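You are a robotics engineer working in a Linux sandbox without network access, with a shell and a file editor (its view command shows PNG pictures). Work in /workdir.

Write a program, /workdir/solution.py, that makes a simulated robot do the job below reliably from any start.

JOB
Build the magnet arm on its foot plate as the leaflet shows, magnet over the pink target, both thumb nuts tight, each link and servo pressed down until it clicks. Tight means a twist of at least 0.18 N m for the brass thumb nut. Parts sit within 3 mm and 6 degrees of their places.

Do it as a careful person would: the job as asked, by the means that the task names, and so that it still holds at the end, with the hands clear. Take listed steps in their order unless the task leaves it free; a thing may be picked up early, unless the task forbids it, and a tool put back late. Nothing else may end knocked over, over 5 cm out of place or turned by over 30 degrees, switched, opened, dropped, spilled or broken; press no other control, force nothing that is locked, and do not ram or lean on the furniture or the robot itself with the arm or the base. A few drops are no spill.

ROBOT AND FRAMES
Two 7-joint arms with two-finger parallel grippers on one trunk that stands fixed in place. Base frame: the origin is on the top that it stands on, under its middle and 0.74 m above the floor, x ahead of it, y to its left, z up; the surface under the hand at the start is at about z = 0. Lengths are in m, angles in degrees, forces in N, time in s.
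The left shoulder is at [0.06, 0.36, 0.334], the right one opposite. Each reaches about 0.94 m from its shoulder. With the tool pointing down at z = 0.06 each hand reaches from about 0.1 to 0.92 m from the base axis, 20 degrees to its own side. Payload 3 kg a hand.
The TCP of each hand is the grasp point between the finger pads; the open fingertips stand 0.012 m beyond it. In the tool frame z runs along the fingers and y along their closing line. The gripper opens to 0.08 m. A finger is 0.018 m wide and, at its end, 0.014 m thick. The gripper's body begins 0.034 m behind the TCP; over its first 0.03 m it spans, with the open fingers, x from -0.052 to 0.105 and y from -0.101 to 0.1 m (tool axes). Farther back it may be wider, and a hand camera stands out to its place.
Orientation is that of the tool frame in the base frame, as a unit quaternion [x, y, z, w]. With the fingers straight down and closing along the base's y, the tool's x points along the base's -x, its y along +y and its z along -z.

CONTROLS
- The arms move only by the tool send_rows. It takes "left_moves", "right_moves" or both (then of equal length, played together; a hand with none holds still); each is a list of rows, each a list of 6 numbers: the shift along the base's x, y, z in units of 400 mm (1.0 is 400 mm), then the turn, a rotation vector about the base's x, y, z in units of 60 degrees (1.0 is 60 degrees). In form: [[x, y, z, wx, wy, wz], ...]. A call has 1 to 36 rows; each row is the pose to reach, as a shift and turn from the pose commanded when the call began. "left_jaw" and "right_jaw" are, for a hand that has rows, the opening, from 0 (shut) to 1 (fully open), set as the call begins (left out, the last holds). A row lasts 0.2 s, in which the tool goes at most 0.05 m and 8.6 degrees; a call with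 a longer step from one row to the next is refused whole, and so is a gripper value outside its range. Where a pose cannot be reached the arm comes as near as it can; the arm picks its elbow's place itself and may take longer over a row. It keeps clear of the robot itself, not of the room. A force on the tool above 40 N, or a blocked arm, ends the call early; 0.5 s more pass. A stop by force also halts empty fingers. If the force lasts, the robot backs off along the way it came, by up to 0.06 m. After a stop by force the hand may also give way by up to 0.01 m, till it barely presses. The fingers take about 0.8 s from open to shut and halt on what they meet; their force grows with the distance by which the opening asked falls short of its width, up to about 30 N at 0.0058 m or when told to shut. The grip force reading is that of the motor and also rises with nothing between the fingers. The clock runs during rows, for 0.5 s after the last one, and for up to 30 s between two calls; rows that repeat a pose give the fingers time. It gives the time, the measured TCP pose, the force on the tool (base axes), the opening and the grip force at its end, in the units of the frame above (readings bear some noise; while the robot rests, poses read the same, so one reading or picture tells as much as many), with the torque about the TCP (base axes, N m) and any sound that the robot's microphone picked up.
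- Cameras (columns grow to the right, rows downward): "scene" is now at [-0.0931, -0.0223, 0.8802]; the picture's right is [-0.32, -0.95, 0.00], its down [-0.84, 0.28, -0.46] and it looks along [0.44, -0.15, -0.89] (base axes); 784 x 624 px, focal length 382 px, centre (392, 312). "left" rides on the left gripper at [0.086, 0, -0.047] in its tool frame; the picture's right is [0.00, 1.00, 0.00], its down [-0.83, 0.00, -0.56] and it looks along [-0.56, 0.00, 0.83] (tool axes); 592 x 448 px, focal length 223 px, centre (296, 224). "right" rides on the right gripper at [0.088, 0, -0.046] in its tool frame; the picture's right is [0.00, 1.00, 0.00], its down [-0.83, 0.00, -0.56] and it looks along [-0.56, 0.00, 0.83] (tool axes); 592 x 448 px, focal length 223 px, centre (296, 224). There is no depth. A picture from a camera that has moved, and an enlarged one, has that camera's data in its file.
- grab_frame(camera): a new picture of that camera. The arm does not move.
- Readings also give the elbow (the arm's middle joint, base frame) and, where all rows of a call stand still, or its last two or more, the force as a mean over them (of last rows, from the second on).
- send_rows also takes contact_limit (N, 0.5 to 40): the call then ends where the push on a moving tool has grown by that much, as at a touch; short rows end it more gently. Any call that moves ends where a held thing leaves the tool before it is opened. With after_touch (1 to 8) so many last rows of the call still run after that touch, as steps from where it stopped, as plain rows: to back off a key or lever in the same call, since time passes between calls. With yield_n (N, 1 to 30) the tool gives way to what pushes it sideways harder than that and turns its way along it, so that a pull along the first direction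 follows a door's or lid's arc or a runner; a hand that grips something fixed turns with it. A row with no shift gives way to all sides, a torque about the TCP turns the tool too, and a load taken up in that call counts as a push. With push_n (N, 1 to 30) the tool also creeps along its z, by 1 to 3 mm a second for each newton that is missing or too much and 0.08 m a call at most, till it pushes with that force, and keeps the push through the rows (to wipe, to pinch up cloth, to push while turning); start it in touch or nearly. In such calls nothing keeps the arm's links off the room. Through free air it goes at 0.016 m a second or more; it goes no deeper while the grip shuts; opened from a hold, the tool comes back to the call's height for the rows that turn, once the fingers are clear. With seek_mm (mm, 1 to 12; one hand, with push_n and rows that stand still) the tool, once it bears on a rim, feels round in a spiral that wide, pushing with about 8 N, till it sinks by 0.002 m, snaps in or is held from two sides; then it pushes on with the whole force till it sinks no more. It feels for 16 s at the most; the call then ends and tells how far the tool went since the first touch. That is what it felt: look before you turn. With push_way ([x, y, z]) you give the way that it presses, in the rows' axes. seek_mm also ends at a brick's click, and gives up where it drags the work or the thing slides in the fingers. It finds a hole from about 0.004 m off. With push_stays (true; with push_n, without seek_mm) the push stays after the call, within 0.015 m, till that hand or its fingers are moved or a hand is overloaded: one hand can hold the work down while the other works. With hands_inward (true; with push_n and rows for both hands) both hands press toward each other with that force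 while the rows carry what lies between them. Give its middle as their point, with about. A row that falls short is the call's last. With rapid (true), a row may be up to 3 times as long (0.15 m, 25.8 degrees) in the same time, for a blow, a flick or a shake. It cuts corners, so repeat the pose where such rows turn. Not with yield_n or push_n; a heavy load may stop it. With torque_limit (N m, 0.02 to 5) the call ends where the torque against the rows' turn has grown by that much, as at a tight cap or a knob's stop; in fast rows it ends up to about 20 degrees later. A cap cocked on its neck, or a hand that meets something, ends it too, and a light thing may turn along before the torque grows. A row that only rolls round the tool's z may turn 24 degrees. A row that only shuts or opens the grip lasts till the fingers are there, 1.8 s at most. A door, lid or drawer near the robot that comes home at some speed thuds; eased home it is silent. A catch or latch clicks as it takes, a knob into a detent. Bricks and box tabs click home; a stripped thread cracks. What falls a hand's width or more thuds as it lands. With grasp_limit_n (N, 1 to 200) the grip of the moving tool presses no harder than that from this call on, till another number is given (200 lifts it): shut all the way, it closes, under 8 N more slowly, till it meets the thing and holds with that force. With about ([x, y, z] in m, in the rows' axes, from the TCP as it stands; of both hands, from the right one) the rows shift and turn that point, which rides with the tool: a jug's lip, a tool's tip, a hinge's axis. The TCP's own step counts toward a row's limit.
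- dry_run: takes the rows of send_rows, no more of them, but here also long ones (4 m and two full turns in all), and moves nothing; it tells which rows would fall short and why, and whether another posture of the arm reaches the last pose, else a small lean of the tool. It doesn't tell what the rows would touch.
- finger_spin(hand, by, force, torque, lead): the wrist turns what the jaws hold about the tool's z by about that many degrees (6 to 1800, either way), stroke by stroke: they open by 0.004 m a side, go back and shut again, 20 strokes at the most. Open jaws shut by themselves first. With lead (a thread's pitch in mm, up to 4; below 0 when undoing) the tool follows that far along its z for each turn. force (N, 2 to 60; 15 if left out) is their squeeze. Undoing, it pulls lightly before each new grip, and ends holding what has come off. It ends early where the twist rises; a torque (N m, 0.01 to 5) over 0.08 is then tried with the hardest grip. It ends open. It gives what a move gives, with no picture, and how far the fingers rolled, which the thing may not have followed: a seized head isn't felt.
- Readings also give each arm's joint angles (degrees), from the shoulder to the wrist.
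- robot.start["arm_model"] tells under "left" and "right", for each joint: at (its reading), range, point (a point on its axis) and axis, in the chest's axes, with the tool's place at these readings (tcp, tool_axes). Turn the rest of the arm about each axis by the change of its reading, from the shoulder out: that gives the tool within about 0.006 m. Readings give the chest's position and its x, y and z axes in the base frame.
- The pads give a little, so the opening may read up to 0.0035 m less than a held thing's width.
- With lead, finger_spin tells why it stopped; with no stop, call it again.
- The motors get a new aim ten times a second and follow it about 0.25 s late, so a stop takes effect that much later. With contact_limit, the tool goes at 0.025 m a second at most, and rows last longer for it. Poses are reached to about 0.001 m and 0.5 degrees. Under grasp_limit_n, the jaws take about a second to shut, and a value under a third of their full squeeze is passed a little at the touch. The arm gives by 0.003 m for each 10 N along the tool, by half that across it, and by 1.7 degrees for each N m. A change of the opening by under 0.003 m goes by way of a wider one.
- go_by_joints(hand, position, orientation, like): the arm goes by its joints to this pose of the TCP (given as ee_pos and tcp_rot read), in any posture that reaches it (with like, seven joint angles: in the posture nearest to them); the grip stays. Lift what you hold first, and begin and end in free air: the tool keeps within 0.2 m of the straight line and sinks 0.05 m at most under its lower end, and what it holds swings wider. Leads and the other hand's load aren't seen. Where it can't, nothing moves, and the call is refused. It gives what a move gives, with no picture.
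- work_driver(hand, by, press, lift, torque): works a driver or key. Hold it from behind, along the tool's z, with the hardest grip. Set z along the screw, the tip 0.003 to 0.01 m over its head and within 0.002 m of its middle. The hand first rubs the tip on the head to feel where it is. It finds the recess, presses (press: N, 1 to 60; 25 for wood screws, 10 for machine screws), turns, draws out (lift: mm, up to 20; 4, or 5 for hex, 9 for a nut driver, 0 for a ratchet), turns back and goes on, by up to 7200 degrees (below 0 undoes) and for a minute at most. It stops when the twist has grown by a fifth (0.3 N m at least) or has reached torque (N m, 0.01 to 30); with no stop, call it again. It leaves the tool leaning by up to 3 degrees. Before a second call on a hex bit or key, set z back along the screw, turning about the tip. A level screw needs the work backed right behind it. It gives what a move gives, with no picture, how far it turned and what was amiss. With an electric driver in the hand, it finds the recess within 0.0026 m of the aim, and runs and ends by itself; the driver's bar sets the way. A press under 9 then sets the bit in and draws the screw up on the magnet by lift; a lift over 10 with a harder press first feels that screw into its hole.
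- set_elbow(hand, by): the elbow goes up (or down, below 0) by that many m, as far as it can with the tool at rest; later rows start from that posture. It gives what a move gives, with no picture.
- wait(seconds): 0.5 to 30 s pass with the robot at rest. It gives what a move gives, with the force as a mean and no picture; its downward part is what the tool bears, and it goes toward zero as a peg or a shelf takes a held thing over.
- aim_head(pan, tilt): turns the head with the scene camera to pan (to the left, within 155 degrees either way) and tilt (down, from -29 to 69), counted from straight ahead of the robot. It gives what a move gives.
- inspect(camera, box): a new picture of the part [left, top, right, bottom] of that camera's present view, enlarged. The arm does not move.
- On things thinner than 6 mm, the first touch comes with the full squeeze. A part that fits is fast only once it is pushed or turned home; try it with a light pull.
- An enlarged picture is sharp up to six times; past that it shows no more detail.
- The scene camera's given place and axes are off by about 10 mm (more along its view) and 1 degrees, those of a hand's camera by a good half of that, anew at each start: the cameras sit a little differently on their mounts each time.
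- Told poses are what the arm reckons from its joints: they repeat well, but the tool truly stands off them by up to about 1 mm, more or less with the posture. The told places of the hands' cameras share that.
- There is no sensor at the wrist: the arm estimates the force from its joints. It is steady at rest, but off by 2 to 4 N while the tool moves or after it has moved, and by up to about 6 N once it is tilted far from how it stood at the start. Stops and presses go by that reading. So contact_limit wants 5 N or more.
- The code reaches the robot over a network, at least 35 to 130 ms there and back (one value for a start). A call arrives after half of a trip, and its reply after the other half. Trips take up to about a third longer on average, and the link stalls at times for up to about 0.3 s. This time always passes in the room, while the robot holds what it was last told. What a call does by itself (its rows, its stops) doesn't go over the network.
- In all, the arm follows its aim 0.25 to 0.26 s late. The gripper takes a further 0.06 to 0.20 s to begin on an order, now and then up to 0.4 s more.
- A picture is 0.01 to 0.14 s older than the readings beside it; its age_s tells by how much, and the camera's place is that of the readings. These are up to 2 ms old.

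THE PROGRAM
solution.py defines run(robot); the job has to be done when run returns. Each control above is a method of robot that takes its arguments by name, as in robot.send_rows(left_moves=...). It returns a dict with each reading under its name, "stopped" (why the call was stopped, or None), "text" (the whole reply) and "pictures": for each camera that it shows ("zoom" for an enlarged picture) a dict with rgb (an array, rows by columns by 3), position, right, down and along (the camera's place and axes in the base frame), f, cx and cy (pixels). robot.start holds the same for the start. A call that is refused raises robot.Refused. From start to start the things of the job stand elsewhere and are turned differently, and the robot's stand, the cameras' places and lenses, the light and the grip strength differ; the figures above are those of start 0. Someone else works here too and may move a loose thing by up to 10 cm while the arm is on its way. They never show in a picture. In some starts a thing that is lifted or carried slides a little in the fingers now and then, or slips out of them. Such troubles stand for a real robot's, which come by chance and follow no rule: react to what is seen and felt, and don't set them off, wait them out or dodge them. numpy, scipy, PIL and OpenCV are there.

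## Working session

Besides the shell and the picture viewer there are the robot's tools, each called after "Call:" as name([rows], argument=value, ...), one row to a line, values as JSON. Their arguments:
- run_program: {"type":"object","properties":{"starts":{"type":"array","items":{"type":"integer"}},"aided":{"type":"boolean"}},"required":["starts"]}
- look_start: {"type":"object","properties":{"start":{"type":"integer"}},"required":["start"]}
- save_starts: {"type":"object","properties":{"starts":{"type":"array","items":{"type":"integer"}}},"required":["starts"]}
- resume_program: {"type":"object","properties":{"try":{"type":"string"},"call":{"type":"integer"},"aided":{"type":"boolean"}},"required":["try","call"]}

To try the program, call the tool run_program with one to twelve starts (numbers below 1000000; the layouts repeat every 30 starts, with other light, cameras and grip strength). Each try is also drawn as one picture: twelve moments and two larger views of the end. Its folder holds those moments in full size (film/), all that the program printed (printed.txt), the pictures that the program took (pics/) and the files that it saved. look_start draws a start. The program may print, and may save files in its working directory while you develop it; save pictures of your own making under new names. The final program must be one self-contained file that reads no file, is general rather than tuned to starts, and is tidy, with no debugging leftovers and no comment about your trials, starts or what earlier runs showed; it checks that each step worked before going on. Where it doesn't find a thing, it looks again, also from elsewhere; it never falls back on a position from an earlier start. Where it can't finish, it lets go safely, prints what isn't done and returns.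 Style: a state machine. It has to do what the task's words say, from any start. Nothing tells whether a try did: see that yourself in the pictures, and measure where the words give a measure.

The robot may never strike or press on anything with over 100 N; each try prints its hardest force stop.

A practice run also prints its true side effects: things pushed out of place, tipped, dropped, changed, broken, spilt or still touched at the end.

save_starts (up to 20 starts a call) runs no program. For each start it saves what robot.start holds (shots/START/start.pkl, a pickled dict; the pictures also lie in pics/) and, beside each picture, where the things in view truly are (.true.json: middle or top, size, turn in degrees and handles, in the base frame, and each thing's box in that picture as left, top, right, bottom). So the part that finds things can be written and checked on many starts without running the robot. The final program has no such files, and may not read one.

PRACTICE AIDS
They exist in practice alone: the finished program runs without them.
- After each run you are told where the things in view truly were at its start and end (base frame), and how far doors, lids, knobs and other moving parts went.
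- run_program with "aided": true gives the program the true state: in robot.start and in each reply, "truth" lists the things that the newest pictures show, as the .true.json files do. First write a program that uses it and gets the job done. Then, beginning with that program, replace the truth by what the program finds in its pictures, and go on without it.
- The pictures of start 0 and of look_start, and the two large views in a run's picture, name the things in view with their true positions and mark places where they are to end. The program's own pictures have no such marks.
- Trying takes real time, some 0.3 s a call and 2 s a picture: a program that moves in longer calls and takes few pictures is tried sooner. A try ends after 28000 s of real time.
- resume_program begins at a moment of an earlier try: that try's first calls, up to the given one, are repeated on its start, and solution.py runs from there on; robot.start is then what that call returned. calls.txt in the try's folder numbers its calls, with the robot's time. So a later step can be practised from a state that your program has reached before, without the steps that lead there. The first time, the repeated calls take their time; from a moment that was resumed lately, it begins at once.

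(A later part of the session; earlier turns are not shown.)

```bash
cd /workdir; sed -n 1,300p src/l_job.py
```

```text
# ---------------------------------------------------------------- the job

PITCH = 0.8 * MM
TIGHT = 0.2


class State(Enum):
    SURVEY = auto()
    CALIBRATE = auto()
    SEARCH = auto()
    CHOOSE = auto()
    APPROACH = auto()
    GRASP = auto()
    TUG = auto()
    ALIGN = auto()
    SET_DOWN = auto()
    INSERT = auto()
    PRESS = auto()
    TIGHTEN = auto()
    RELEASE = auto()
    RECOVER = auto()
    INSPECT = auto()
    GIVE_UP = auto()
    DONE = auto()


class Job:
    """The state machine. Each state is the method of that name and returns the next state."""

    PATIENCE = 20

    def __init__(self, robot):
        self.rig, self.scene = Rig(robot), Scene()
        self.finder, self.planner = Finder(self.rig, self.scene), Planner(self.rig, self.scene)
        self.uncalibrated, self.head_sighting, self.mapped = list(self.rig.arms), None, False
        self.plan, self.focus, self.plate_headings = None, np.zeros(3), {}
        self.effort, self.trouble, self.troubled_state = Counter(), None, None
        self.clicks_before, self.tries = 0, 0

    @property
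    def due(self):
        """The number of the step that is to be done next."""
        return len(self.scene.built)

    def run(self, state=State.SURVEY):
        while state is not State.DONE:
            if state in (State.RECOVER, State.CHOOSE) and self.effort[self.due] > self.PATIENCE:
                state = State.GIVE_UP
            DEV[0].state(self, state)  #D
            try:
                state = getattr(self, state.name.lower())()
            except Exception as trouble:
                DEV[0].log("TROUBLE", trouble)  #D
                DEV[0].error(trouble)  #D
                self.trouble, self.troubled_state = trouble, state
                self.effort[self.due] += 1
                state = State.DONE if state is State.GIVE_UP else State.RECOVER

    def free_space(self, arm, without=()):
        """Parks the other arm and gives the space that this one may move in."""
        self.scene.space(self.rig.other(arm)).park()
        return self.scene.space(arm, without)

    def park_both(self):
        for arm in self.rig.arms:
            self.scene.space(arm).park()

    # ---- getting to know the table

    def survey(self):
        """Takes the arms out of the head's view and finds the leaflets, the wall and the foot plate."""
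        head = self.rig.head
        for arm in self.rig.arms:
            if not arm.parked:
                arm.glide(raised(arm.pose, 0.08))
        self.park_both()
        head.aim((0, -15, 15)[self.effort[0] % 3], 62)
        self.finder.landmarks(head.lens)
        for strip in self.finder.strips(-0.1):
            found = self.finder.identify(head, self.finder.ground(head, strip), PLATE, PLATE)
            if found:
                view, fit = found
                self.head_sighting = Sighting(view.told, inverse(view.pose) @ fit.pose, fit.weight)
                place = view.eye + (fit.pose[:3, 3] - view.eye) * view.eye[2] / (view.eye[2] - fit.pose[2, 3])
                self.scene.built = [Thing(PLATE, level(frame(place, fit.pose[:3, :3])))]
                return State.CALIBRATE
        raise Trouble("the foot plate is not to be seen")

    def calibrate(self):
        """Finds how a hand's camera sits on its mount, from pictures of the plate while the wrist turns."""
        arm, plate = self.uncalibrated[0], self.scene.built[0]
        space, sightings, guess = self.free_space(arm), [], plate.pose
        along = 0.05 + SIDES[arm.name] * (0.02 + 0.02 * (self.effort[1] % 3))
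        for farther, wrist in ((0.09, -45), (0, -45), (0, 75), (0, -165)):
            spot = carry(guess, (along + SIDES[arm.name] * farther, 0, 0.16))
            joints = space.nearest_posture(tool_down(spot, 180), PARKED)
            if joints is None:
                continue
            joints[6] = wrist
            space.travel(arm.kinematics.pose(joints), joints)
            view = arm.look(plate.corners, 0.02)
            for shifts in [(0, 0)], product((-0.015, 0, 0.015), (-0.012, 0.012)):
                fit = best_fit(view, PLATE, [plate.pose @ frame((x, y, 0)) for x, y in shifts], 0.012,
                               lambda pose: stiffness(pose, (15, 15, 15), (2, 2, 3)), arm.blinkers())
                if fit.score > 0.62:
                    break
            DEV[0].found(arm, view, PLATE, fit)  #D
            if fit.score > 0.55:
                sightings.append(Sighting(view.told, inverse(view.pose) @ fit.pose, fit.weight))
                first = len(self.uncalibrated) == len(self.rig.arms)
                arm.correction, plate.pose = reconcile(sightings, guess, 0.015 if first else 0.004)
        if len(sightings) < 3:
            raise Trouble(f"the {arm.name} camera does not show the foot plate well")
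        self.uncalibrated.remove(arm)
        self.plate_headings[arm] = heading(plate.pose)
        if self.uncalibrated:
            return State.CALIBRATE
        head = self.rig.head
        head.correction = reconcile([self.head_sighting], plate.pose, 0.0005)[0]
        self.park_both()
        self.finder.landmarks(head.look())
        self.focus = plate.middle
        return State.SEARCH

    def look_out(self, spot, facing):
        """Brings a hand's camera over the table to look at a spot, and returns that arm or None."""
        options = []
        for space in self.planner.spaces(()):
            for yaw in facing + np.arange(-150, 181, 30):
                pose = tool_down(spot + 0.38 * UP, yaw) @ frame((0.14, 0, 0))
                joints, cost = space.postures(pose)
                if len(joints) and space.hand_room(pose, 0.08) > 0.03:
                    options.append((cost.min() + abs(yaw - facing) / 12, space, pose, joints[cost.argmin()]))
        if not options:
            return None
        _, space, pose, joints = min(options, key=lambda option: option[0])
        self.free_space(space.arm).travel(pose, joints)
        space.arm.jaws(0.08)
        return space.arm

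    def views(self):
        """Cameras with their pictures of the table: of a hand that is out, of the head, then from more and more places."""
        for arm in self.rig.arms:
            if not arm.parked:
                yield arm, arm.look()
        self.park_both()
        for strip in self.finder.strips(self.focus[1]):
            yield self.rig.head, strip
        spots = [np.array([x, y, 0]) for x in (0.14, 0.36) for y in np.arange(self.scene.wall + 0.14, 0.5, 0.22)]
        rounds = [(self.focus * (0, 1, 0) + (0.3, 0.13 * side, 0), 25 * side) for side in SIDES.values()]
        rounds += [(spot, facing) for facing in (0, 180) for spot in sorted(spots, key=lambda s: math.dist(s, self.focus))]
        for spot, facing in rounds:
            arm = self.look_out(spot, facing)
            if arm:
                yield arm, arm.look()

    def search(self):
        """Looks for the missing parts: everywhere for the one that is due, a little for the others.
        The first time it also maps what else stands on the table."""
        scene, hand_views, kind = self.scene, 0, STEPS[self.due].kind

        def found():
            return any(thing.kind is kind for thing in scene.loose)

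        for camera, view in self.views() if scene.missing() else ():
            with suppress(Trouble):
                self.finder.scan(camera, view)
            hand_views += camera is not self.rig.head
            enough = 2 if not scene.missing() else 4 if self.mapped else 12
            if found() and (hand_views >= enough or (self.mapped and not scene.missing())):
                break
        if not self.mapped:
            self.finder.map_clutter()
            self.mapped = True
        if not found():
            scene.fallen.update(scene.missing())
            scene.loose = [thing for thing in scene.loose if thing.kind in (BLOCK, CORE)]
            self.effort[self.due] += 4
            raise Trouble(f"the {kind.name} is not to be found")
        return State.CHOOSE

    # ---- moving one part

    def choose(self):
        self.plan = None
        if self.due == len(STEPS):
            return State.INSPECT
        due = [thing for thing in self.scene.loose if thing.kind is STEPS[self.due].kind]
        if not due:
            return State.SEARCH
        self.effort[self.due] += 1
        self.plan, self.tries = self.planner.next_plan(due), 0
        self.focus = self.plan.thing.middle
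        DEV[0].plan(self.plan)  #D
        return State.APPROACH

    def pick_access(self, space):
        pose = self.plan.thing.pose @ self.plan.grip.pose
        access = space.approach(pose, self.plan.grip.opening)
        if not access:
            raise Trouble(f"there is no room to grasp the {self.plan.thing.kind.name}")
        return pose, access

    def locate(self, view, reach, doubt=False):
        """Measures the planned thing's pose anew."""
        thing = self.plan.thing
        fit = self.finder.refit(self.plan.arm, view, thing, reach, doubt)
        DEV[0].found(self.plan.arm, view, thing.kind, fit)  #D
        if fit.score < 0.4:
            self.scene.forget(thing)
            raise Mishap(f"the {thing.kind.name} is not where it was")
        thing.pose = fit.pose
        thing.laid()

    def approach(self):
        """Brings the open hand over the thing, making sure that it and its neighbours are still there."""
        arm, thing, grip = self.plan.arm, self.plan.thing, self.plan.grip
        self.free_space(arm)
        pose, access = self.pick_access(self.scene.space(arm, [thing]))
        arm.jaws(grip.opening)
        self.scene.space(arm).travel(access.far, access.joints)
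        known = len(self.scene.loose)
        self.finder.drop_the_moved(arm, arm.look())
        if len(self.scene.loose) < known:
            raise Mishap("something on the table has been moved")
        self.locate(arm.look(thing.corners, 0.015), 0.006, doubt=True)
        if gap(pose, thing.pose @ grip.pose)[1] > 20:
            return State.CHOOSE
        pose, access = self.pick_access(self.scene.space(arm, [thing]))
        if not (self.scene.space(arm, [thing]).can_glide(pose) and arm.can_reach(pose)):
            raise Trouble(f"the {arm.name} hand cannot get to the {thing.kind.name} this way")
        self.plan.retreat = unit(access.far[:3, 3] - pose[:3, 3])
        arm.glide(frame(0.04 * self.plan.retreat) @ pose, 0.1)
        self.locate(arm.look(thing.corners, 0.008), 0.003)
        return State.GRASP

    def grasp(self):
        arm, thing, grip = self.plan.arm, self.plan.thing, self.plan.grip
        pose = thing.pose @ grip.pose
        arm.glide(frame(0.032 * self.plan.retreat) @ pose, 0.1)
        arm.shift(arm.way_to(pose), 0.025, contact_limit=9)
        DEV[0].pose("down", arm, pose)  #D
        self.scene.forget(thing)
        if gap(arm.pose, pose)[0] > 3 * MM:
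            raise Trouble(f"the fingers met something over the {thing.kind.name}")
        if grip.loose:
            return State.TUG
        arm.jaws(0)
        DEV[0].pose("shut", arm, pose, grip.width)  #D
        if not -2.5 * MM < arm.width - grip.width < 1.5 * MM:
            raise Trouble(f"the fingers did not close well on the {thing.kind.name}")
        arm.load = Load(thing.kind, inverse(grip.pose), grip.width)
        if self.plan.step and self.scene.has_entered(thing):
            self.plan.goal = min(thing.kind.alike(self.plan.goal), key=lambda seat: gap(seat, thing.pose)[1])
            self.clicks_before = self.rig.clicks
            return self.fastening
        self.plan.retreat = None
        arm.shift(lift_of(thing.kind) * UP, 0.06)
        return State.ALIGN

    def tug(self):
        """Draws a loosely held thing along the table, lets it go and looks for it again."""
        plan, arm = self.plan, self.plan.arm
        *way, sink = plan.goal[:3, 3] - plan.thing.pose[:3, 3]
        try:
            arm.stay(7, jaw=0, grasp_limit_n=8)
            DEV[0].pose("shut", arm, arm.pose, plan.grip.width)  #D
            for shift in TUG_LIFT * UP, (*way, 0), (sink - TUG_LIFT) * UP:
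                if arm.shift(shift, 0.025, contact_limit=9):
                    break
            DEV[0].pose("tugged", arm, plan.goal @ plan.grip.pose)  #D
        finally:
            arm.stay(4, jaw=max(arm.width + 0.01, plan.grip.opening), grasp_limit_n=200)
        self.leave(plan)
        return State.SEARCH

    def sight_line(self, space, pose):
        """The tool pose over the goal, and its posture, from which the camera sees most of the seat."""
        arm, step, options = self.plan.arm, self.plan.step, []
        for x, y in ((0, 0), (-25, 0), (0, 35), (0, -35), (-25, 35), (-25, -35))[:6 if step else 1]:
            look = raised(pose, self.plan.hover)
            look[:2, 3] += (pose[:2, :2] @ (x, y)) * MM
            access = space.access(raised(pose, self.plan.short), look, arm.width)
            if access and space.hand_room(look, arm.width, arm.load) > 5 * MM:
                seen = 1.0
                if step:
                    parent, eye = self.scene.built[step.on], (look @ arm.mount)[:3, 3]
                    points = carry(parent.pose, parent.shape.seen_from(carry(inverse(parent.pose), eye), 3)[1])
                    points = points[np.linalg.norm(points - self.mouth, axis=1) < 0.05]
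                    blockers = arm.blinkers(look) + [Thing(arm.load.kind, look @ arm.load.pose)]
                    seen = 1 - hidden_by(blockers, points, eye).mean()
                options.append((access.cost / 50 + math.hypot(x, y) / 500 - seen, look, access.joints))
        if not options:
            raise Trouble(f"the {arm.name} hand cannot reach the goal with this grip")
        DEV[0].log("sight", [round(o[0], 2) for o in options])  #D
        return min(options, key=lambda option: option[0])[1:]

    @property
    def mouth(self):
        """Where the held part's foot stands when it first meets its seat."""
```

```bash
cd /workdir; sed -n 300,600p src/l_job.py
```

```text
        """Where the held part's foot stands when it first meets its seat."""
        return self.plan.goal[:3, 3] + self.plan.step.depth * MM * UP

    def measure_load(self, view):
        """Measures how the part lies in the fingers, also if it has slid or swung between the pads."""
        arm, kind = self.plan.arm, self.plan.arm.load.kind

        def fit_with(slides, swings, reach, slide, swing):
            spread = np.array([0.4, swing, 0.5])
            if kind.round:
                spread = np.maximum(spread, 6 * np.abs(arm.load.pose[:3, 2]))
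            spins = (0, 30) if kind is CORE and len(slides) > 1 else (0,)
            guesses = [raised(arm.pose @ PAD @ turn("y", angle) @ inverse(PAD) @ arm.load.pose, -down * MM) @ turn("z", spin)
                       for down, angle, spin in product(slides, swings, spins)]
            return best_fit(view, kind, guesses, reach, lambda pose: stiffness(
                pose, (slide, 1, slide), spread, arm.pose[:3, :3], kind.folds == 360), arm.blinkers())

        fit = fit_with([0], [0], 0.003, 1.5, 0.4)
        for enough, *search in (0.8, [0], [0], 0.004, 4, 4), (0.6, [0, 6, 12, 18], [0, -12, 12, -25, 25], 0.005, 5, 7):
            if fit.score < enough:
                slid = fit_with(*search)
                fit = slid if slid.score > fit.score + 0.05 else fit
        DEV[0].found(arm, view, kind, fit, moved=untwist(inverse(arm.pose) @ fit.pose @ inverse(arm.load.pose)) * 1000)  #D
        if fit.score < 0.35:
            raise Trouble(f"the {kind.name} is not to be made out in the hand")
        arm.load.pose = inverse(arm.pose) @ fit.pose

    def measure_built(self, arm, view, thing, reach=0.003):
        """The fit of a part that should stand in its seat."""
        spin = {NUT: 8, CORE: 8}.get(thing.kind, 1.2)
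        prior = partial(stiffness, shift=(2, 2, 1.5), tilt=(0.3, 0.3, spin), spinless=thing.kind is COIL)
        fit = best_fit(view, thing.kind, [thing.pose], reach, prior, self.finder.blockers(arm, thing))
        DEV[0].found(arm, view, thing.kind, fit, moved=untwist(inverse(thing.pose) @ fit.pose) * 1000)  #D
        return fit

    def measure_seat(self, view):
        """Measures the part that the held one goes onto, and moves the goal with it. On the upright of the arm
        the joints' play is used to keep the arm pointing along the plate."""
        arm, step = self.plan.arm, self.plan.step
        parent = self.scene.built[step.on]
        fit = self.measure_built(arm, view, parent)
        if fit.score < 0.35:
            raise Trouble(f"the {parent.kind.name} is not to be made out")
        pose = level(fit.pose)
        if step.finish is Finish.CLICK and parent.kind is not YELLOW_LINK:
            pose = pose @ turn("z", np.clip((self.plate_headings[arm] - heading(pose) + 90) % 180 - 90, -0.5, 0.5))
        self.plan.goal = min(step.kind.alike(pose @ step.seat), key=lambda seat: gap(seat, self.plan.goal)[1])

    def tool_at_goal(self):
        return self.plan.goal @ inverse(self.plan.arm.load.pose)

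    def align(self):
        """Carries the part over its goal and measures both in one picture."""
        arm, step = self.plan.arm, self.plan.step
        space = self.scene.space(arm)
        self.tries += 1
        space.travel(*self.sight_line(space, self.tool_at_goal()))
        points = arm.held.corners
        if step:
            near = self.scene.built[step.on].corners
            points = np.r_[points, near[np.linalg.norm(near - self.mouth, axis=1) < 0.075]]
        view = arm.look(points, 0.01)
        self.measure_load(view)
        if not step:
            return State.SET_DOWN
        self.measure_seat(view)
        return State.INSERT

    def let_go(self, thing):
        """Opens the hand and draws it off a thing: straight up if that is clear, else back along the fingers."""
        arm, opening = self.plan.arm, self.plan.grip.opening
        arm.load = None
        arm.jaws(opening)
        own = spheres(carry(thing.pose, thing.shape.cloud), 0)
        clear = all(gripper_room(raised(arm.pose, rise), opening, own) > 0 for rise in (0.01, 0.02, 0.035, 0.05))
        arm.glide(raised(arm.pose, 0.05) if clear else backed(arm.pose, 0.04), 0.08)

    def lower(self, height):
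        """Lowers the held part until it is some way over its goal, ready to stop at a touch."""
        arm = self.plan.arm
        arm.glide(raised(self.tool_at_goal(), max(height, min(self.height(), height + 0.025))), 0.08)
        if arm.shift(arm.way_to(raised(self.tool_at_goal(), height)), 0.025, contact_limit=8):
            raise Trouble(f"the {arm.load.kind.name} met something on its way down")

    def set_down(self):
        plan, arm = self.plan, self.plan.arm
        self.lower(0.008)
        arm.shift(arm.way_to(raised(self.tool_at_goal(), -2 * MM)), 0.015, contact_limit=6)
        DEV[0].pose("set", arm, self.tool_at_goal())  #D
        if self.height() > 4 * MM:
            raise Trouble(f"the {arm.load.kind.name} met something over the table")
        plan.thing = Thing(arm.load.kind, plan.settled).laid()
        self.let_go(plan.thing)
        self.scene.loose.append(plan.thing)
        self.locate(arm.look(plan.thing.corners, 0.012), 0.005)
        return State.CHOOSE

    def height(self):
        """How far the held part still stands over its goal."""
        return self.plan.arm.held.pose[2, 3] - self.plan.goal[2, 3]

    @property
    def fastening(self):
        return State.TIGHTEN if self.plan.step.finish is Finish.TIGHTEN else State.PRESS

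    def insert(self):
        """Lowers the part into the mouth of its seat, feeling for the way in where it bears on the rim."""
        arm, step = self.plan.arm, self.plan.step
        depth = step.depth * MM
        arm.glide(raised(self.tool_at_goal(), self.plan.hover), 0.1)
        self.lower(depth + 0.008)
        self.measure_load(arm.look(arm.held.corners, 0.008))
        over = raised(self.tool_at_goal(), depth + 0.003)
        arm.glide(over, 0.05)
        arm.trim(over, arm.load.pose[:3, 3])
        DEV[0].seat("over", self)  #D
        self.clicks_before = self.rig.clicks
        stopped = arm.shift(-0.009 * UP, 0.008, contact_limit=6)
        DEV[0].seat("mouth", self)  #D
        if stopped and self.height() > depth - 2.5 * MM and not self.clicked():
            arm.stay(2, push_n=8, seek_mm=3, push_way=[0, 0, -1])
            DEV[0].seat("seek", self)  #D
            if self.height() > depth - 2.5 * MM and not self.clicked():
                raise Trouble(f"the {step.kind.name} does not find its way in")
        return self.fastening

    def clicked(self):
        return self.rig.clicks > self.clicks_before

    def press(self):
        """Presses the part home. Where no click is heard, a light pull tells whether it is fast all the same."""
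        arm, step = self.plan.arm, self.plan.step
        if self.plan.short:
            arm.shift((self.plan.short - self.height()) * UP, 0.02, contact_limit=6)
            DEV[0].seat("short", self)  #D
            if self.height() > (step.depth - 10) * MM:
                raise Trouble(f"the {step.kind.name} does not slide in")
            return State.RELEASE
        if self.height() > MM and not self.clicked():
            arm.shift(-(self.height() + 3 * MM) * UP, 0.02, contact_limit=6)
            DEV[0].seat("slide", self)  #D
        if step.finish is Finish.CLICK:
            for share in (0.4, 0.7, 1):
                if not self.clicked():
                    arm.stay(6, push_n=share * step.force, push_way=[0, 0, -1])
                    DEV[0].seat(f"push{share}", self)  #D
            if not self.clicked() and (self.height() > 2 * MM or not arm.shift(6 * MM * UP, 0.005, contact_limit=5)):
                raise Trouble(f"the {step.kind.name} does not click")
        elif self.height() > 1.5 * MM or step.kind is BASE_SERVO:
            arm.stay(8, push_n=step.force, push_way=[0, 0, -1])
            DEV[0].seat("push", self)  #D
            if self.height() > 3.5 * MM:
                raise Trouble(f"the {step.kind.name} does not go all the way in")
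        return State.RELEASE

    def regrip_nut(self, centre):
        """Takes the nut afresh, with the fingers straight down and the wrist wound back."""
        arm, grip = self.plan.arm, self.plan.grip
        arm.jaws(grip.width + 5 * MM)
        if lean(arm.pose) > 1:
            arm.glide(tool_down(centre, heading(arm.pose)), 0.05)
        arm.roll(-max(10, arm.wrist_room()[1]))
        arm.glide(tool_down(centre, heading(arm.pose)), 0.05)
        arm.jaws(0)
        if abs(arm.width - grip.width) > 2.5 * MM:
            raise Trouble("the fingers have lost the nut")

    def knurl(self):
        """The fit of the nut on its stud, with the true turn of its knurl."""
        arm, nut = self.plan.arm, Thing(NUT, raised(self.plan.goal, MM))
        return self.measure_built(arm, arm.look(nut.corners, 0.008), nut)

    def nut_holds(self):
        """Whether the nut takes the twist that is asked for, and then stands still while the fingers slide on it.
        The twist alone is read too roughly. A nut that follows the fingers shifts its knurl by half a tooth."""
        arm, tooth = self.plan.arm, 360 / NUT.folds
        if "torque" not in arm.roll(30, 2.5, torque_limit=TIGHT):
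            return False
        before = self.knurl()
        arm.roll(1.5 * tooth, 10)
        after = self.knurl()
        turned = (after.spin - before.spin + tooth / 2) % tooth - tooth / 2
        DEV[0].log("   knurl", turned, before.score, after.score)  #D
        return min(before.score, after.score) > 0.5 and abs(turned) < 0.22 * tooth

    def tighten(self):
        """Screws the nut down with strokes of the wrist, as tight as the fingers can turn it."""
        arm, grip = self.plan.arm, self.plan.grip
        centre, seated = (arm.held.pose @ grip.pose)[:3, 3], (self.plan.goal @ grip.pose)[2, 3]
        arm.load, resists = None, False
        if lean(arm.pose) > 2 or math.dist(arm.pose[:2, 3], centre[:2]) > 1.5 * MM:
            self.regrip_nut(centre)
        for _ in range(24):
            if resists and self.nut_holds():
                arm.roll(max(10, arm.wrist_room()[0]), 12, torque_limit=4 * TIGHT)
                DEV[0].pose("tight", arm, arm.pose)  #D
                return State.RELEASE
            room = arm.wrist_room()[0]
            resists = "torque" in arm.roll(max(10, room), sink=0.7 * MM, torque_limit=TIGHT)
            centre[2] = max(seated, centre[2] - PITCH * (room - arm.wrist_room()[0]) / 360)
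            DEV[0].pose("stroke", arm, tool_down(centre, heading(arm.pose)), room - arm.wrist_room()[0], arm.joints)  #D
            self.regrip_nut(centre)
        raise Trouble("the nut does not get tight")

    def release(self):
        """Lets go and looks whether the part sits in its seat."""
        arm, step = self.plan.arm, self.plan.step
        thing = Thing(step.kind, self.plan.goal)
        if step.kind is CORE:
            thing.pose = frame(thing.pose[:3, 3]) @ turn("z", heading(arm.held.pose))
        self.let_go(thing)
        fit = self.measure_built(arm, arm.look(thing.corners, 0.01), thing)
        if fit.score < 0.36 or gap(fit.pose, thing.pose)[0] > 3.5 * MM:
            raise Trouble(f"the {step.kind.name} does not sit in its seat")
        self.scene.built.append(Thing(step.kind, self.scene.seat(self.due)))
        return State.CHOOSE

    # ---- trouble, and the end

    def way_back(self):
        """A plan that sets the held part down: where it was taken from if that was on the table, else in a clearing."""
        thing = self.plan.thing
        place = thing.pose
        if thing.kind is CORE or thing.corners[:, 2].min() > 0.015:
            clearing = next(iter(self.planner.clearings(thing)), thing.middle)
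            place = thing.kind.grounded(frame(clearing - thing.middle) @ place)
        return replace(self.plan, goal=place, settled=place, step=None, short=0.0)

    def back_out(self):
        """Lifts the held part off its goal to try again, or after three tries to set it down and take it anew."""
        plan, arm = self.plan, self.plan.arm
        if math.dist(arm.held.pose[:2, 3], plan.goal[:2, 3]) < 0.02 and self.height() < plan.hover - 0.005:
            held_fast = arm.shift((plan.hover - self.height()) * UP, 0.025, contact_limit=2 + 4 * min(self.tries, 4))
            if held_fast and plan.step and self.height() < plan.step.depth * MM:
                self.tries += 1
                return self.fastening
        if self.tries >= 3 and plan.thing.kind is not CORE:
            self.planner.dislike(plan)
            self.plan, self.tries = self.way_back(), 0
        return State.ALIGN

    def leave(self, plan, touched=True):
        """Drops a plan: opens its hand and takes it up, away from whatever lies under it."""
        arm, self.plan = plan.arm, None
        if touched:
            self.scene.fallen.add(plan.thing.kind)
            self.focus = arm.pose[:3, 3] * (1, 1, 0)
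        if arm.parked:
            return
        arm.jaws(max(arm.width, plan.grip.opening))
        if plan.retreat is not None and lean(arm.pose) > 20:
            arm.shift(0.04 * plan.retreat, 0.025, contact_limit=10)
        arm.shift(0.03 * UP, 0.025, contact_limit=10)
        for pose in self.scene.space(arm).exits(arm.pose, arm.joints)[:3][-1][0][1:]:
            arm.glide(pose, 0.1)

    def recover(self):
        """Backs out of whatever went wrong and goes on from where things stand."""
        plan = self.plan
        if plan and plan.arm.load:
            return self.back_out()
        if plan:
            self.planner.dislike(plan, 0.25 if isinstance(self.trouble, Mishap) else 1)
            self.leave(plan, self.troubled_state is not State.APPROACH)
        if not self.scene.built:
            return State.SURVEY
        return State.CALIBRATE if self.uncalibrated else State.SEARCH if self.due < len(STEPS) else State.INSPECT

    def inspect(self):
        """Takes the hands away and looks whether the arm still stands as it was built."""
        head, built = self.rig.head, self.scene.built
        self.park_both()
        view = head.look(np.concatenate([thing.corners for thing in built[1:]]), 0.01)
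        astray = [thing.kind.name for thing in built if thing.kind in (YELLOW_LINK, BRACKET)
                  and self.measure_built(head, view, thing, 0.005).score < 0.33]
        print("Not in place at the end: " + ", ".join(astray) if astray else "The magnet arm is built.")
        return State.DONE

    def give_up(self):
        """Tells what is not done, sets down what is held and takes the hands away."""
        undone = [step.kind.name for step in STEPS[max(1, self.due):]] or ["taking the hands away"]
        print(f"Stopped because {self.trouble or 'no move helped'}. Not done: {', '.join(undone)}.")
        if self.plan and self.plan.arm.load:
            with suppress(Trouble):
                self.plan = self.way_back()
                self.align()
                self.set_down()
        if self.plan and self.plan.arm.load:
            with suppress(Trouble):
                self.plan.arm.shift(-self.plan.arm.held.corners[:, 2].min() * UP, 0.025, contact_limit=5)
                self.let_go(self.plan.arm.held)
        self.park_both()
        return State.DONE


def run(robot):
    Job(robot).run()
```

```bash
cd /workdir/dev; cat dbg.py r1.py r3.py mk.sh mk2.sh lg.sh rep.py ed.py ov.py; cat m3.py
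```

```text
from build import *
import build, pickle, time, traceback, os, zlib, io, resource
np.set_printoptions(precision=2,suppress=True,linewidth=220)
NAMED={}
for k,v in vars(build).items():
    if isinstance(v,Kind):
        NAMED[k]=v; NAMED[k+'.shape']=v.shape
        for i,g in enumerate(v.grips): NAMED[f'{k}.{i}']=g
        for i,g in enumerate(v.pinches): NAMED[f'{k}.p{i}']=g
for i,s in enumerate(STEPS): NAMED[f'step{i}']=s
IDS={id(v):k for k,v in NAMED.items()}
def dumps(job):
    class P(pickle.Pickler):
        def persistent_id(s,o):
            if o is job.rig.robot: return 'robot'
            if isinstance(o,np.ndarray) and o.ndim==3 and o.shape[0]>200 and o.shape[2]==3: return 'none'
            return IDS.get(id(o))
    b=io.BytesIO(); P(b).dump(job); return zlib.compress(b.getvalue(),1)
def loads(data,robot):
    class U(pickle.Unpickler):
        def persistent_load(s,k): return robot if k=='robot' else None if k=='none' else NAMED[k]
    return U(io.BytesIO(zlib.decompress(data))).load()
def overlay(view,items,im=None,col=(0,255,0)):
    im=view.rgb.copy() if im is None else im
    for shape,pose in items:
        _,p=shape.seen_from(carry(inverse(pose),view.eye),2)
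        u=np.round(view.pixels(carry(pose,p))).astype(int); u=u[view.shows(u,1)]
        im[u[:,1],u[:,0]]=col; im[u[:,1],u[:,0]+1]=col
    return im
def fmt(x):
    if isinstance(x,(float,np.floating)): return f'{x:.3g}'
    if isinstance(x,np.ndarray): return np.array2string(x,precision=3 if np.abs(x).max(initial=0)<1 else 1,separator=',').replace(' ','')
    if isinstance(x,(list,tuple)): return '['+','.join(map(fmt,x))+']'
    return str(x)
class Log(Debug):
    def __init__(s,robot,n=0,stop=None):
        s.f=open('log.txt','w'); s.n=n; s.truth=robot.start.get('truth') or []; s.r=robot.start; s.stop=stop; s.job=None; s.k=0; s.short=[]; s.troubles=[]; s.cpu=time.process_time()
        os.makedirs('ck',exist_ok=True); os.makedirs('ov',exist_ok=True); s.rec=open('rec.pkl','wb'); s.save(0,'start',{},robot.start)
    def save(s,n,control,args,reply):
        if reply: reply=dict(reply,pictures={k:{a:b for a,b in v.items() if a!='rgb'} for k,v in (reply.get('pictures') or {}).items()})
        pickle.dump((n,control,args,reply),s.rec); s.rec.flush()
    def log(s,*a):
        print(f"{s.n} {s.r['clock']:.0f}s",*map(fmt,a),file=s.f,flush=True)
        if a[0]=='TROUBLE': s.short.append(f'[{s.n} {a[1]}]'); s.troubles.append(a[1])
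    def call(s,control,args,reply):
        s.n+=1; s.save(s.n,control,args,reply)
        if reply is None: return s.log('  refused',control)
        if 'clock' in reply: s.r=reply
        if reply.get('truth') and reply.get('pictures'): s.truth=reply['truth']
        notes=[l for l in reply['text'].splitlines() if l.startswith('heard') or control in('finger_spin',) and ('roll' in l or 'turn' in l)]
        if reply.get('stopped') or notes: s.log('  ',control,{k:v for k,v in args.items() if 'moves' not in k and k not in('position','like','orientation')},reply.get('stopped'),*notes)
    def true(s,name,centre):
        T=s.truth['things'] if isinstance(s.truth,dict) else s.truth
        T=[t for t in T if t['name']==name]
        return min(T,key=lambda t:math.dist(t['centre'],centre)) if T else None
    def found(s,camera,view,kind,fit,**k):
        real={CORE_IN_BLOCK:BLOCK}.get(kind,kind); c=carry(fit.pose,real.shape.middle); t=s.true('drilled wood block' if real is BLOCK else kind.name,c); e=''
        if t:
            w=360/min(kind.folds,12); e=f"err {fmt((c-t['centre'])*1000)} yaw {(heading(fit.pose)-t['yaw']+w/2)%w-w/2:.1f}"+(f" truetilt {t['tilt']}" if t['tilt'] else '')
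        s.k+=1; name=f"{s.n:04d}_{s.k%10}_{kind.name.split()[0]}"
        s.log(' fit',camera.name,kind.name,f'score {fit.score:.2f} n{fit.count} px/mm {view.scale(c)/1000:.1f} at',c,f'{heading(fit.pose):.1f} tilt {math.degrees(math.acos(np.clip(fit.pose[2,2],-1,1))):.1f}',e,*[f'{a} {fmt(b)}' for a,b in k.items()])
        if 'neighbour' not in k or fit.score<.45: cv2.imwrite(f'ov/{name}.jpg',overlay(view,[(kind.shape,fit.pose)])[:,:,::-1],[1,92])
    def state(s,job,state):
        s.job=job; now=time.process_time(); s.log('==',state.name,f'(cpu {now-s.cpu:.1f})' if now-s.cpu>1.5 else '')
        open(f'ck/{s.n}_{state.name}.z','wb').write(dumps(job)); s.cpu=time.process_time()
        if s.stop and s.stop(job,state): raise SystemExit
    def plan(s,p):
        g=p.grip; t=f"{'' if p.step else 'MOVE '}{p.thing.kind.name} {p.arm.name} grip {IDS.get(id(g),'x.LOOSE').split('.')[1]} lean {math.degrees(math.asin(np.clip((p.thing.pose@g.pose)[2,0],-1,1))):.0f}>{math.degrees(math.asin(np.clip((p.goal@g.pose)[2,0],-1,1))):.0f} tilt {tilt(p.thing.pose):.0f}>{tilt(p.goal):.0f}>{tilt(p.settled):.0f} cost {p.cost:.1f} short {p.short} caution {s.job.scene.caution}"
        s.log('PLAN',t,'from',p.thing.pose[:2,3],'to',p.goal[:3,3]); s.short.append(('' if p.step else 'TUG-' if g.loose else 'MOVE-')+p.thing.kind.name.split()[0])
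    def error(s,e):
        if not isinstance(e,Trouble): traceback.print_exc(file=s.f); s.short.append('[!!EXCEPTION]')
    def force(s,arm):
        return 'F '+fmt(arm.read('ft_force'))+' T '+fmt(arm.read('wrist_torque'))+f' w {arm.width*1000:.1f}'
    def pose(s,tag,arm,pose,*a):
        s.log('  ',tag,'off',(arm.pose[:3,3]-pose[:3,3])*1000,f'{gap(arm.pose,pose)[1]:.1f}deg',s.force(arm),*a)
    def seat(s,tag,job):
        arm,g=job.plan.arm,job.plan.goal; h=arm.held.pose; six=untwist(inverse(g)@h)
        s.log('  ',tag,'off',(h[:3,3]-g[:3,3])*1000,'rot',np.degrees(six[3:]),s.force(arm))
def drive(robot,stop=None,resume=None,patch=None):
    n=int(os.path.basename(resume).split('_')[0]) if resume else 0
    L=DEV[0]=Log(robot,n,stop)
    try:
        if resume:
            job=loads(open(resume,'rb').read(),robot); job.rig.readings=robot.start if 'clock' in robot.start else job.rig.readings
            if patch: patch(job)
            job.run(State[os.path.basename(resume).split('_',1)[1][:-2]])
        else: Job(robot).run()
    except SystemExit: pass
    except Exception: traceback.print_exc(limit=-3,file=sys.stdout); traceback.print_exc(file=L.f)
    print(' '.join(L.short)[-900:],f"| built {len(L.job.scene.built)-1} t {L.r['clock']:.0f} calls {L.n} cpu {time.process_time():.0f} mem {resource.getrusage(0).ru_maxrss//1000}")
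import sys
def inject(robot,odds,phases=('climb','swing','swing','hover'),seed=None):
    """practice only: let go of a carried part on purpose, once for each chosen step"""
    r=np.random.default_rng(int(robot.start['pictures']['scene']['rgb'][::9,::9].sum()) if seed is None else seed)
    todo={n:r.choice(phases) for n in range(1,12) if r.uniform()<odds.get(n,odds.get(0,0))}
    swing,travel=Arm.swing,Space.travel
    def phase(arm):
        j=DEV[0].job
        return todo.get(j.due) if arm.load and j.plan and j.plan.step else None
    def drop(arm,ph):
        del todo[DEV[0].job.due]; DEV[0].log('DROP',ph,arm.load.kind.name,arm.held.middle); DEV[0].short.append('<'+ph+'>')
        arm.rig.call('send_rows',**arm.moves(np.zeros((2,6))),**{arm.name+'_jaw':min(1,(arm.width+.012)/.08)}); arm.jaws(0)
    def sw(arm,joints,pose):
        ph=phase(arm)
        if ph=='climb': drop(arm,ph)
        if ph=='swing':
            j=arm.joints+r.uniform(.25,.9)*(joints-arm.joints); swing(arm,j,arm.kinematics.pose(j)); drop(arm,ph)
        swing(arm,joints,pose)
    def tr(space,goal,joints):
        travel(space,goal,joints)
        if phase(space.arm): drop(space.arm,'hover')
    Arm.swing,Space.travel=sw,tr
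def run(robot): drive(robot,stop=lambda job,state: state is State.RECOVER and len(DEV[0].troubles)>6)
import sys
def run(robot):
    inject(robot,{0:.27,10:.5,11:.7})
    drive(robot,stop=lambda job,state: state is State.RECOVER and job.effort[job.due]>12)
cd /workdir; cat src/[a-z]_*.py > dev/build.py
cd /workdir; cat src/[a-z]_*.py > dev/build.py
(echo "import sys,os; sys.dont_write_bytecode=True; sys.path.insert(0,'/workdir/dev'); os.environ['OMP_NUM_THREADS']=os.environ['OPENBLAS_NUM_THREADS']='1'"; echo "from dbg import *"; cat $1) > solution.py
# lg.sh run from to
awk -v a=${2:-0} -v b=${3:-99999} '$1>=a && $1<=b' /workdir/runs/$1/log.txt | grep -v "neighbour\| top \|reconcile\|== \(GRASP\|ALIGN\|INSERT\|PRESS\|RELEASE\|CHOOSE\|APPROACH\|RECOVER\|TIGHTEN\)\| sight " | sed -e 's/; the commanded pose now lies.*got//' -e 's/the force on the tool changed by as much as was asked/TOUCH/' -e 's/ at \[[^]]*\] [-0-9.]* / /' -e 's/stopped in row/row/' -e 's/ px.mm / x/' -e 's/ score / /' -e 's/   */ /g' -e 's/brass thumb //' -e 's/ magnet / /' -e "s/'//g" | cut -c1-${4:-210}
"""replay recorded replies offline: job,state=replay(run, 'ck name')"""
from dbg import *
import glob,json
from mont import mont
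class Done(BaseException): pass
class Replay:
    class Refused(Exception): pass
    def __init__(s,run,n):
        s.run=run; s.rec={}; f=open(f'{run}/rec.pkl','rb')
        try:
            while True: r=pickle.load(f); s.rec[r[0]]=r
        except EOFError: pass
        files=sorted(glob.glob(f'{run}/pics/*.png'),key=lambda p:int(os.path.basename(p).split('_')[0])); s.files={}; want=[(k,c) for k,r in sorted(s.rec.items()) if k>min(s.rec) and r[3] for c in r[3]['pictures']]
        s.files=dict(zip(want[::-1],files[::-1]))
        s.n=n; s.start=s.reply(min(s.rec))
    def reply(s,n):
        r=s.rec[n][3]
        if r is None: raise s.Refused('recorded')
        r=dict(r); r['pictures']={k:dict(v) for k,v in r['pictures'].items()}
        for k,v in r['pictures'].items():
            g=s.files.get((n,k)) or f'{s.run}/pics/000_{k}.png'
            v['rgb']=cv2.imread(g)[:,:,::-1].copy() if os.path.exists(g) else None
        return r
    def __getattr__(s,control):
        def f(**k):
            s.n+=1
            if s.n not in s.rec or s.rec[s.n][1]!=control: raise Done(f'{s.n} wanted {control} {k}')
            return s.reply(s.n)
        return f
class Show(Log):
    def __init__(s,robot,n):
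        s.f=sys.stdout; s.n=n; s.truth=[]; s.r={'clock':0}; s.short=[]; s.troubles=[]; s.k=0; s.fits=[]
    def save(s,*a): pass
    def state(s,job,state): s.log('==',state.name)
    def found(s,camera,view,kind,fit,**k):
        s.fits.append((view,kind,fit)); os.makedirs('/tmp/w/ov',exist_ok=True); d=os.getcwd(); os.chdir('/tmp/w'); Log.found(s,camera,view,kind,fit,**k); os.chdir(d)
def load(run,ck,show=True):
    run='/workdir/runs/'+run; n=int(ck.split('_')[0]); R=Replay(run,n)
    if show: DEV[0]=Show(R,n)
    return loads(open(f'{run}/ck/{ck}.z','rb').read(),R)
def sub(p,a,b):
    p='/workdir/src/'+p; s=open(p).read(); assert s.count(a)==1,(p,s.count(a),a); open(p,'w').write(s.replace(a,b))
def between(p,a,b,new):
    """replace from the start of a up to (not including) b"""
    p='/workdir/src/'+p; s=open(p).read(); assert s.count(a)==1,(p,s.count(a),a); i=s.index(a); k=s.index(b,i) if b else len(s); open(p,'w').write(s[:i]+new+s[k:])
import sys,glob,cv2
from mont import mont
fs=[f for a in sys.argv[3:] for f in sorted(glob.glob(f"/workdir/runs/{a.split(':')[0]}/ov/{int(a.split(':')[1]):04d}_*{(a.split(':')+[''])[2]}*.jpg"))]
mont([cv2.imread(f)[:,:,::-1] for f in fs],int(sys.argv[1]),scale=float(sys.argv[2]),labels=[f.split('/')[-1][:-4] for f in fs])
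from rep import *
import glob
print(sorted(int(os.path.basename(f).split('_')[0]) for f in glob.glob('/workdir/runs/025_start41/ck/*CHOOSE*')))
j=load('025_start41',sys.argv[1]+'_CHOOSE',False); j.scene.caution=1.0; j.planner.random=np.random.default_rng(0)
for a in j.rig.arms: a.trail=[]
t=time.time(); j.choose(); p=j.plan; print(p.thing.kind.name,p.arm.name,p.grip.loose,p.cost,fmt(p.thing.middle),fmt(p.goal[:3,3]),time.time()-t)
pose=p.thing.pose@p.grip.pose; print(lean(pose),fmt(j.scene.space(p.arm,[p.thing]).approach(pose,p.grip.opening).joints))
```

```bash
cd /workdir/dev; sh mk.sh; sh lg.sh 026_start63 0 9999 190 | grep -v "^[0-9]* [0-9]*s fit" | head -120; ls ../runs/026_start63
```

```text
0 0s == SURVEY 
8 9s landmarks [[[0.488,-0.016],-86],[[0.486,0.504],-89]] -0.534
10 9s == CALIBRATE (cpu 5.8)
20 32s == CALIBRATE 
36 61s landmarks [[[0.494,-0.016],-86],[[0.498,0.508],-89]] -0.532
36 61s == SEARCH (cpu 4.4)
64 95s PLAN base servo left grip 28 lean -0>0 tilt 0>0>0 cost 10.5 short 0.0 caution 1.0 from [0.433,0.021] to [0.353,0.08,0.013]
77 113s down off [0.045,0.788,-0.685] 0.1deg F [0.1,-1.,-0.2] T [0.06,-0.11,0.08] w 25.1
78 114s shut off [0.045,0.788,-0.685] 0.1deg F [0.6,-1.2,0.1] T [0.07,-0.06,0.06] w 13.2 0.014
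81 120s DROP swing base servo [0.39,0.053,0.11]
83 122s TROUBLE the base servo slipped out of the left hand
86 126s == SEARCH 
89 126s PLAN MOVE base servo right grip LOOSE lean 4>4 tilt 89>89>89 cost 2.9 short 0.0 caution 0.0 from [0.432,0.02] to [0.438,-0.213,0.019]
101 175s down off [0.101,-0.7,0.124] 0.1deg F [-1.,-1.3,-0.4] T [0.08,0.01,0.05] w 68.0
101 175s == TUG 
102 178s shut off [0.,0.,0.] 0.0deg F [0.,-0.4,-0.4] T [-0.03,0.07,0.02] w 56.1 0.0571
106 190s tugged off [0.14,-0.066,0.114] 0.8deg F [-1.,0.3,1.] T [-0.01,0.,0.07] w 56.1
110 195s == SEARCH 
112 195s PLAN MOVE base servo right grip p290 lean 45>45 tilt 90>90>90 cost 33.6 short 0.0 caution 1.0 from [0.44,-0.214] to [0.443,-0.387,0.016]
123 222s down off [0.376,0.662,-0.597] 0.3deg F [0.,-0.8,-2.2] T [0.51,-0.12,-0.04] w 57.2
124 224s shut off [0.376,0.262,-0.697] 0.2deg F [-0.1,-0.2,-2.] T [0.54,-0.13,-0.02] w 45.8 0.046
132 235s == SET_DOWN 
135 239s send_rows {contact_limit: 6} row 4 (right hand): TOUCH
135 239s set off [-0.432,0.792,-0.088] 0.4deg F [0.9,-1.5,0.4] T [-0.2,0.45,0.15] w 45.8
138 242s PLAN MOVE base servo right grip p278 lean 29>30 tilt 91>90>90 cost 15.2 short 0.0 caution 1.0 from [0.442,-0.386] to [0.562,-0.381,0.016]
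149 261s down off [0.511,-0.042,-0.236] 0.2deg F [0.1,-0.4,-0.8] T [-0.08,0.29,0.06] w 56.8
150 263s shut off [0.511,-0.142,-0.136] 0.2deg F [-0.2,-0.4,-0.8] T [-0.11,0.24,0.09] w 45.8 0.046
155 268s == SET_DOWN (cpu 2.4)
158 274s send_rows {contact_limit: 6} row 4 (right hand): TOUCH
158 274s set off [-0.5,0.1,4.4] 0.3deg F [-0.3,-0.3,-1.2] T [-0.21,0.24,0.05] w 45.3
158 274s TROUBLE the base servo met something over the table
161 278s == SET_DOWN 
164 282s send_rows {contact_limit: 6} row 4 (right hand): TOUCH
164 282s set off [-0.008,0.267,0.098] 0.4deg F [-0.4,0.2,0.5] T [-0.12,0.11,0.16] w 45.3
167 285s PLAN MOVE base servo right grip p264 lean 1>-0 tilt 89>90>90 cost 6.4 short 0.0 caution 1.0 from [0.562,-0.381] to [0.581,-0.356,0.016]
176 298s down off [0.614,0.342,-0.459] 0.2deg F [0.8,0.1,-0.4] T [0.,0.27,0.14] w 57.2
177 300s shut off [0.614,0.342,-0.259] 0.2deg F [0.3,0.2,-0.5] T [0.02,0.23,0.1] w 45.8 0.046
178 301s TROUBLE the base servo slipped out of the right hand
181 305s == SEARCH 
183 305s PLAN MOVE base servo right grip p264 lean 1>0 tilt 89>90>90 cost 7.9 short 0.0 caution 1.0 from [0.566,-0.38] to [0.617,-0.347,0.016]
192 325s down off [-0.104,0.036,-0.249] 0.4deg F [-0.9,0.1,-0.8] T [0.04,0.01,0.05] w 56.5
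193 326s shut off [-0.204,0.136,-0.049] 0.4deg F [-0.8,0.6,-1.1] T [0.01,0.04,0.08] w 45.8 0.046
196 332s == SET_DOWN 
199 336s send_rows {contact_limit: 6} row 4 (right hand): TOUCH
199 336s set off [1.2,0.,0.7] 0.4deg F [0.1,-0.7,-1.] T [0.03,0.,0.08] w 45.8
202 338s PLAN MOVE base servo right grip p260 lean -14>55 tilt 89>20>0 cost 23.9 short 0.0 caution 1.0 from [0.617,-0.348] to [0.579,-0.33,0.005]
204 345s go_by_joints {hand: right} stopped (right hand): the force on the tool passed its limit at 40 N (the readings are from after the stop); the commanded pose is now the measured one
204 345s TROUBLE the right arm was stopped: stopped (right hand): the force on the tool passed its limit at 40 N (the readings are from after the stop); the commanded pose is now the measure
207 349s == SEARCH 
207 349s PLAN MOVE base servo right grip p256 lean -29>50 tilt 89>10>0 cost 28.8 short 0.0 caution 1.0 from [0.617,-0.348] to [0.54,-0.39,0.003]
209 355s go_by_joints {hand: right} stopped (right hand): the force on the tool passed its limit at 50 N (the readings are from after the stop); the commanded pose is now the measured one
209 355s TROUBLE the right arm was stopped: stopped (right hand): the force on the tool passed its limit at 50 N (the readings are from after the stop); the commanded pose is now the measure
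calls.txt
ck
film
film.png
log.txt
ov
pics
printed.txt
rec.pkl
solution.py
```

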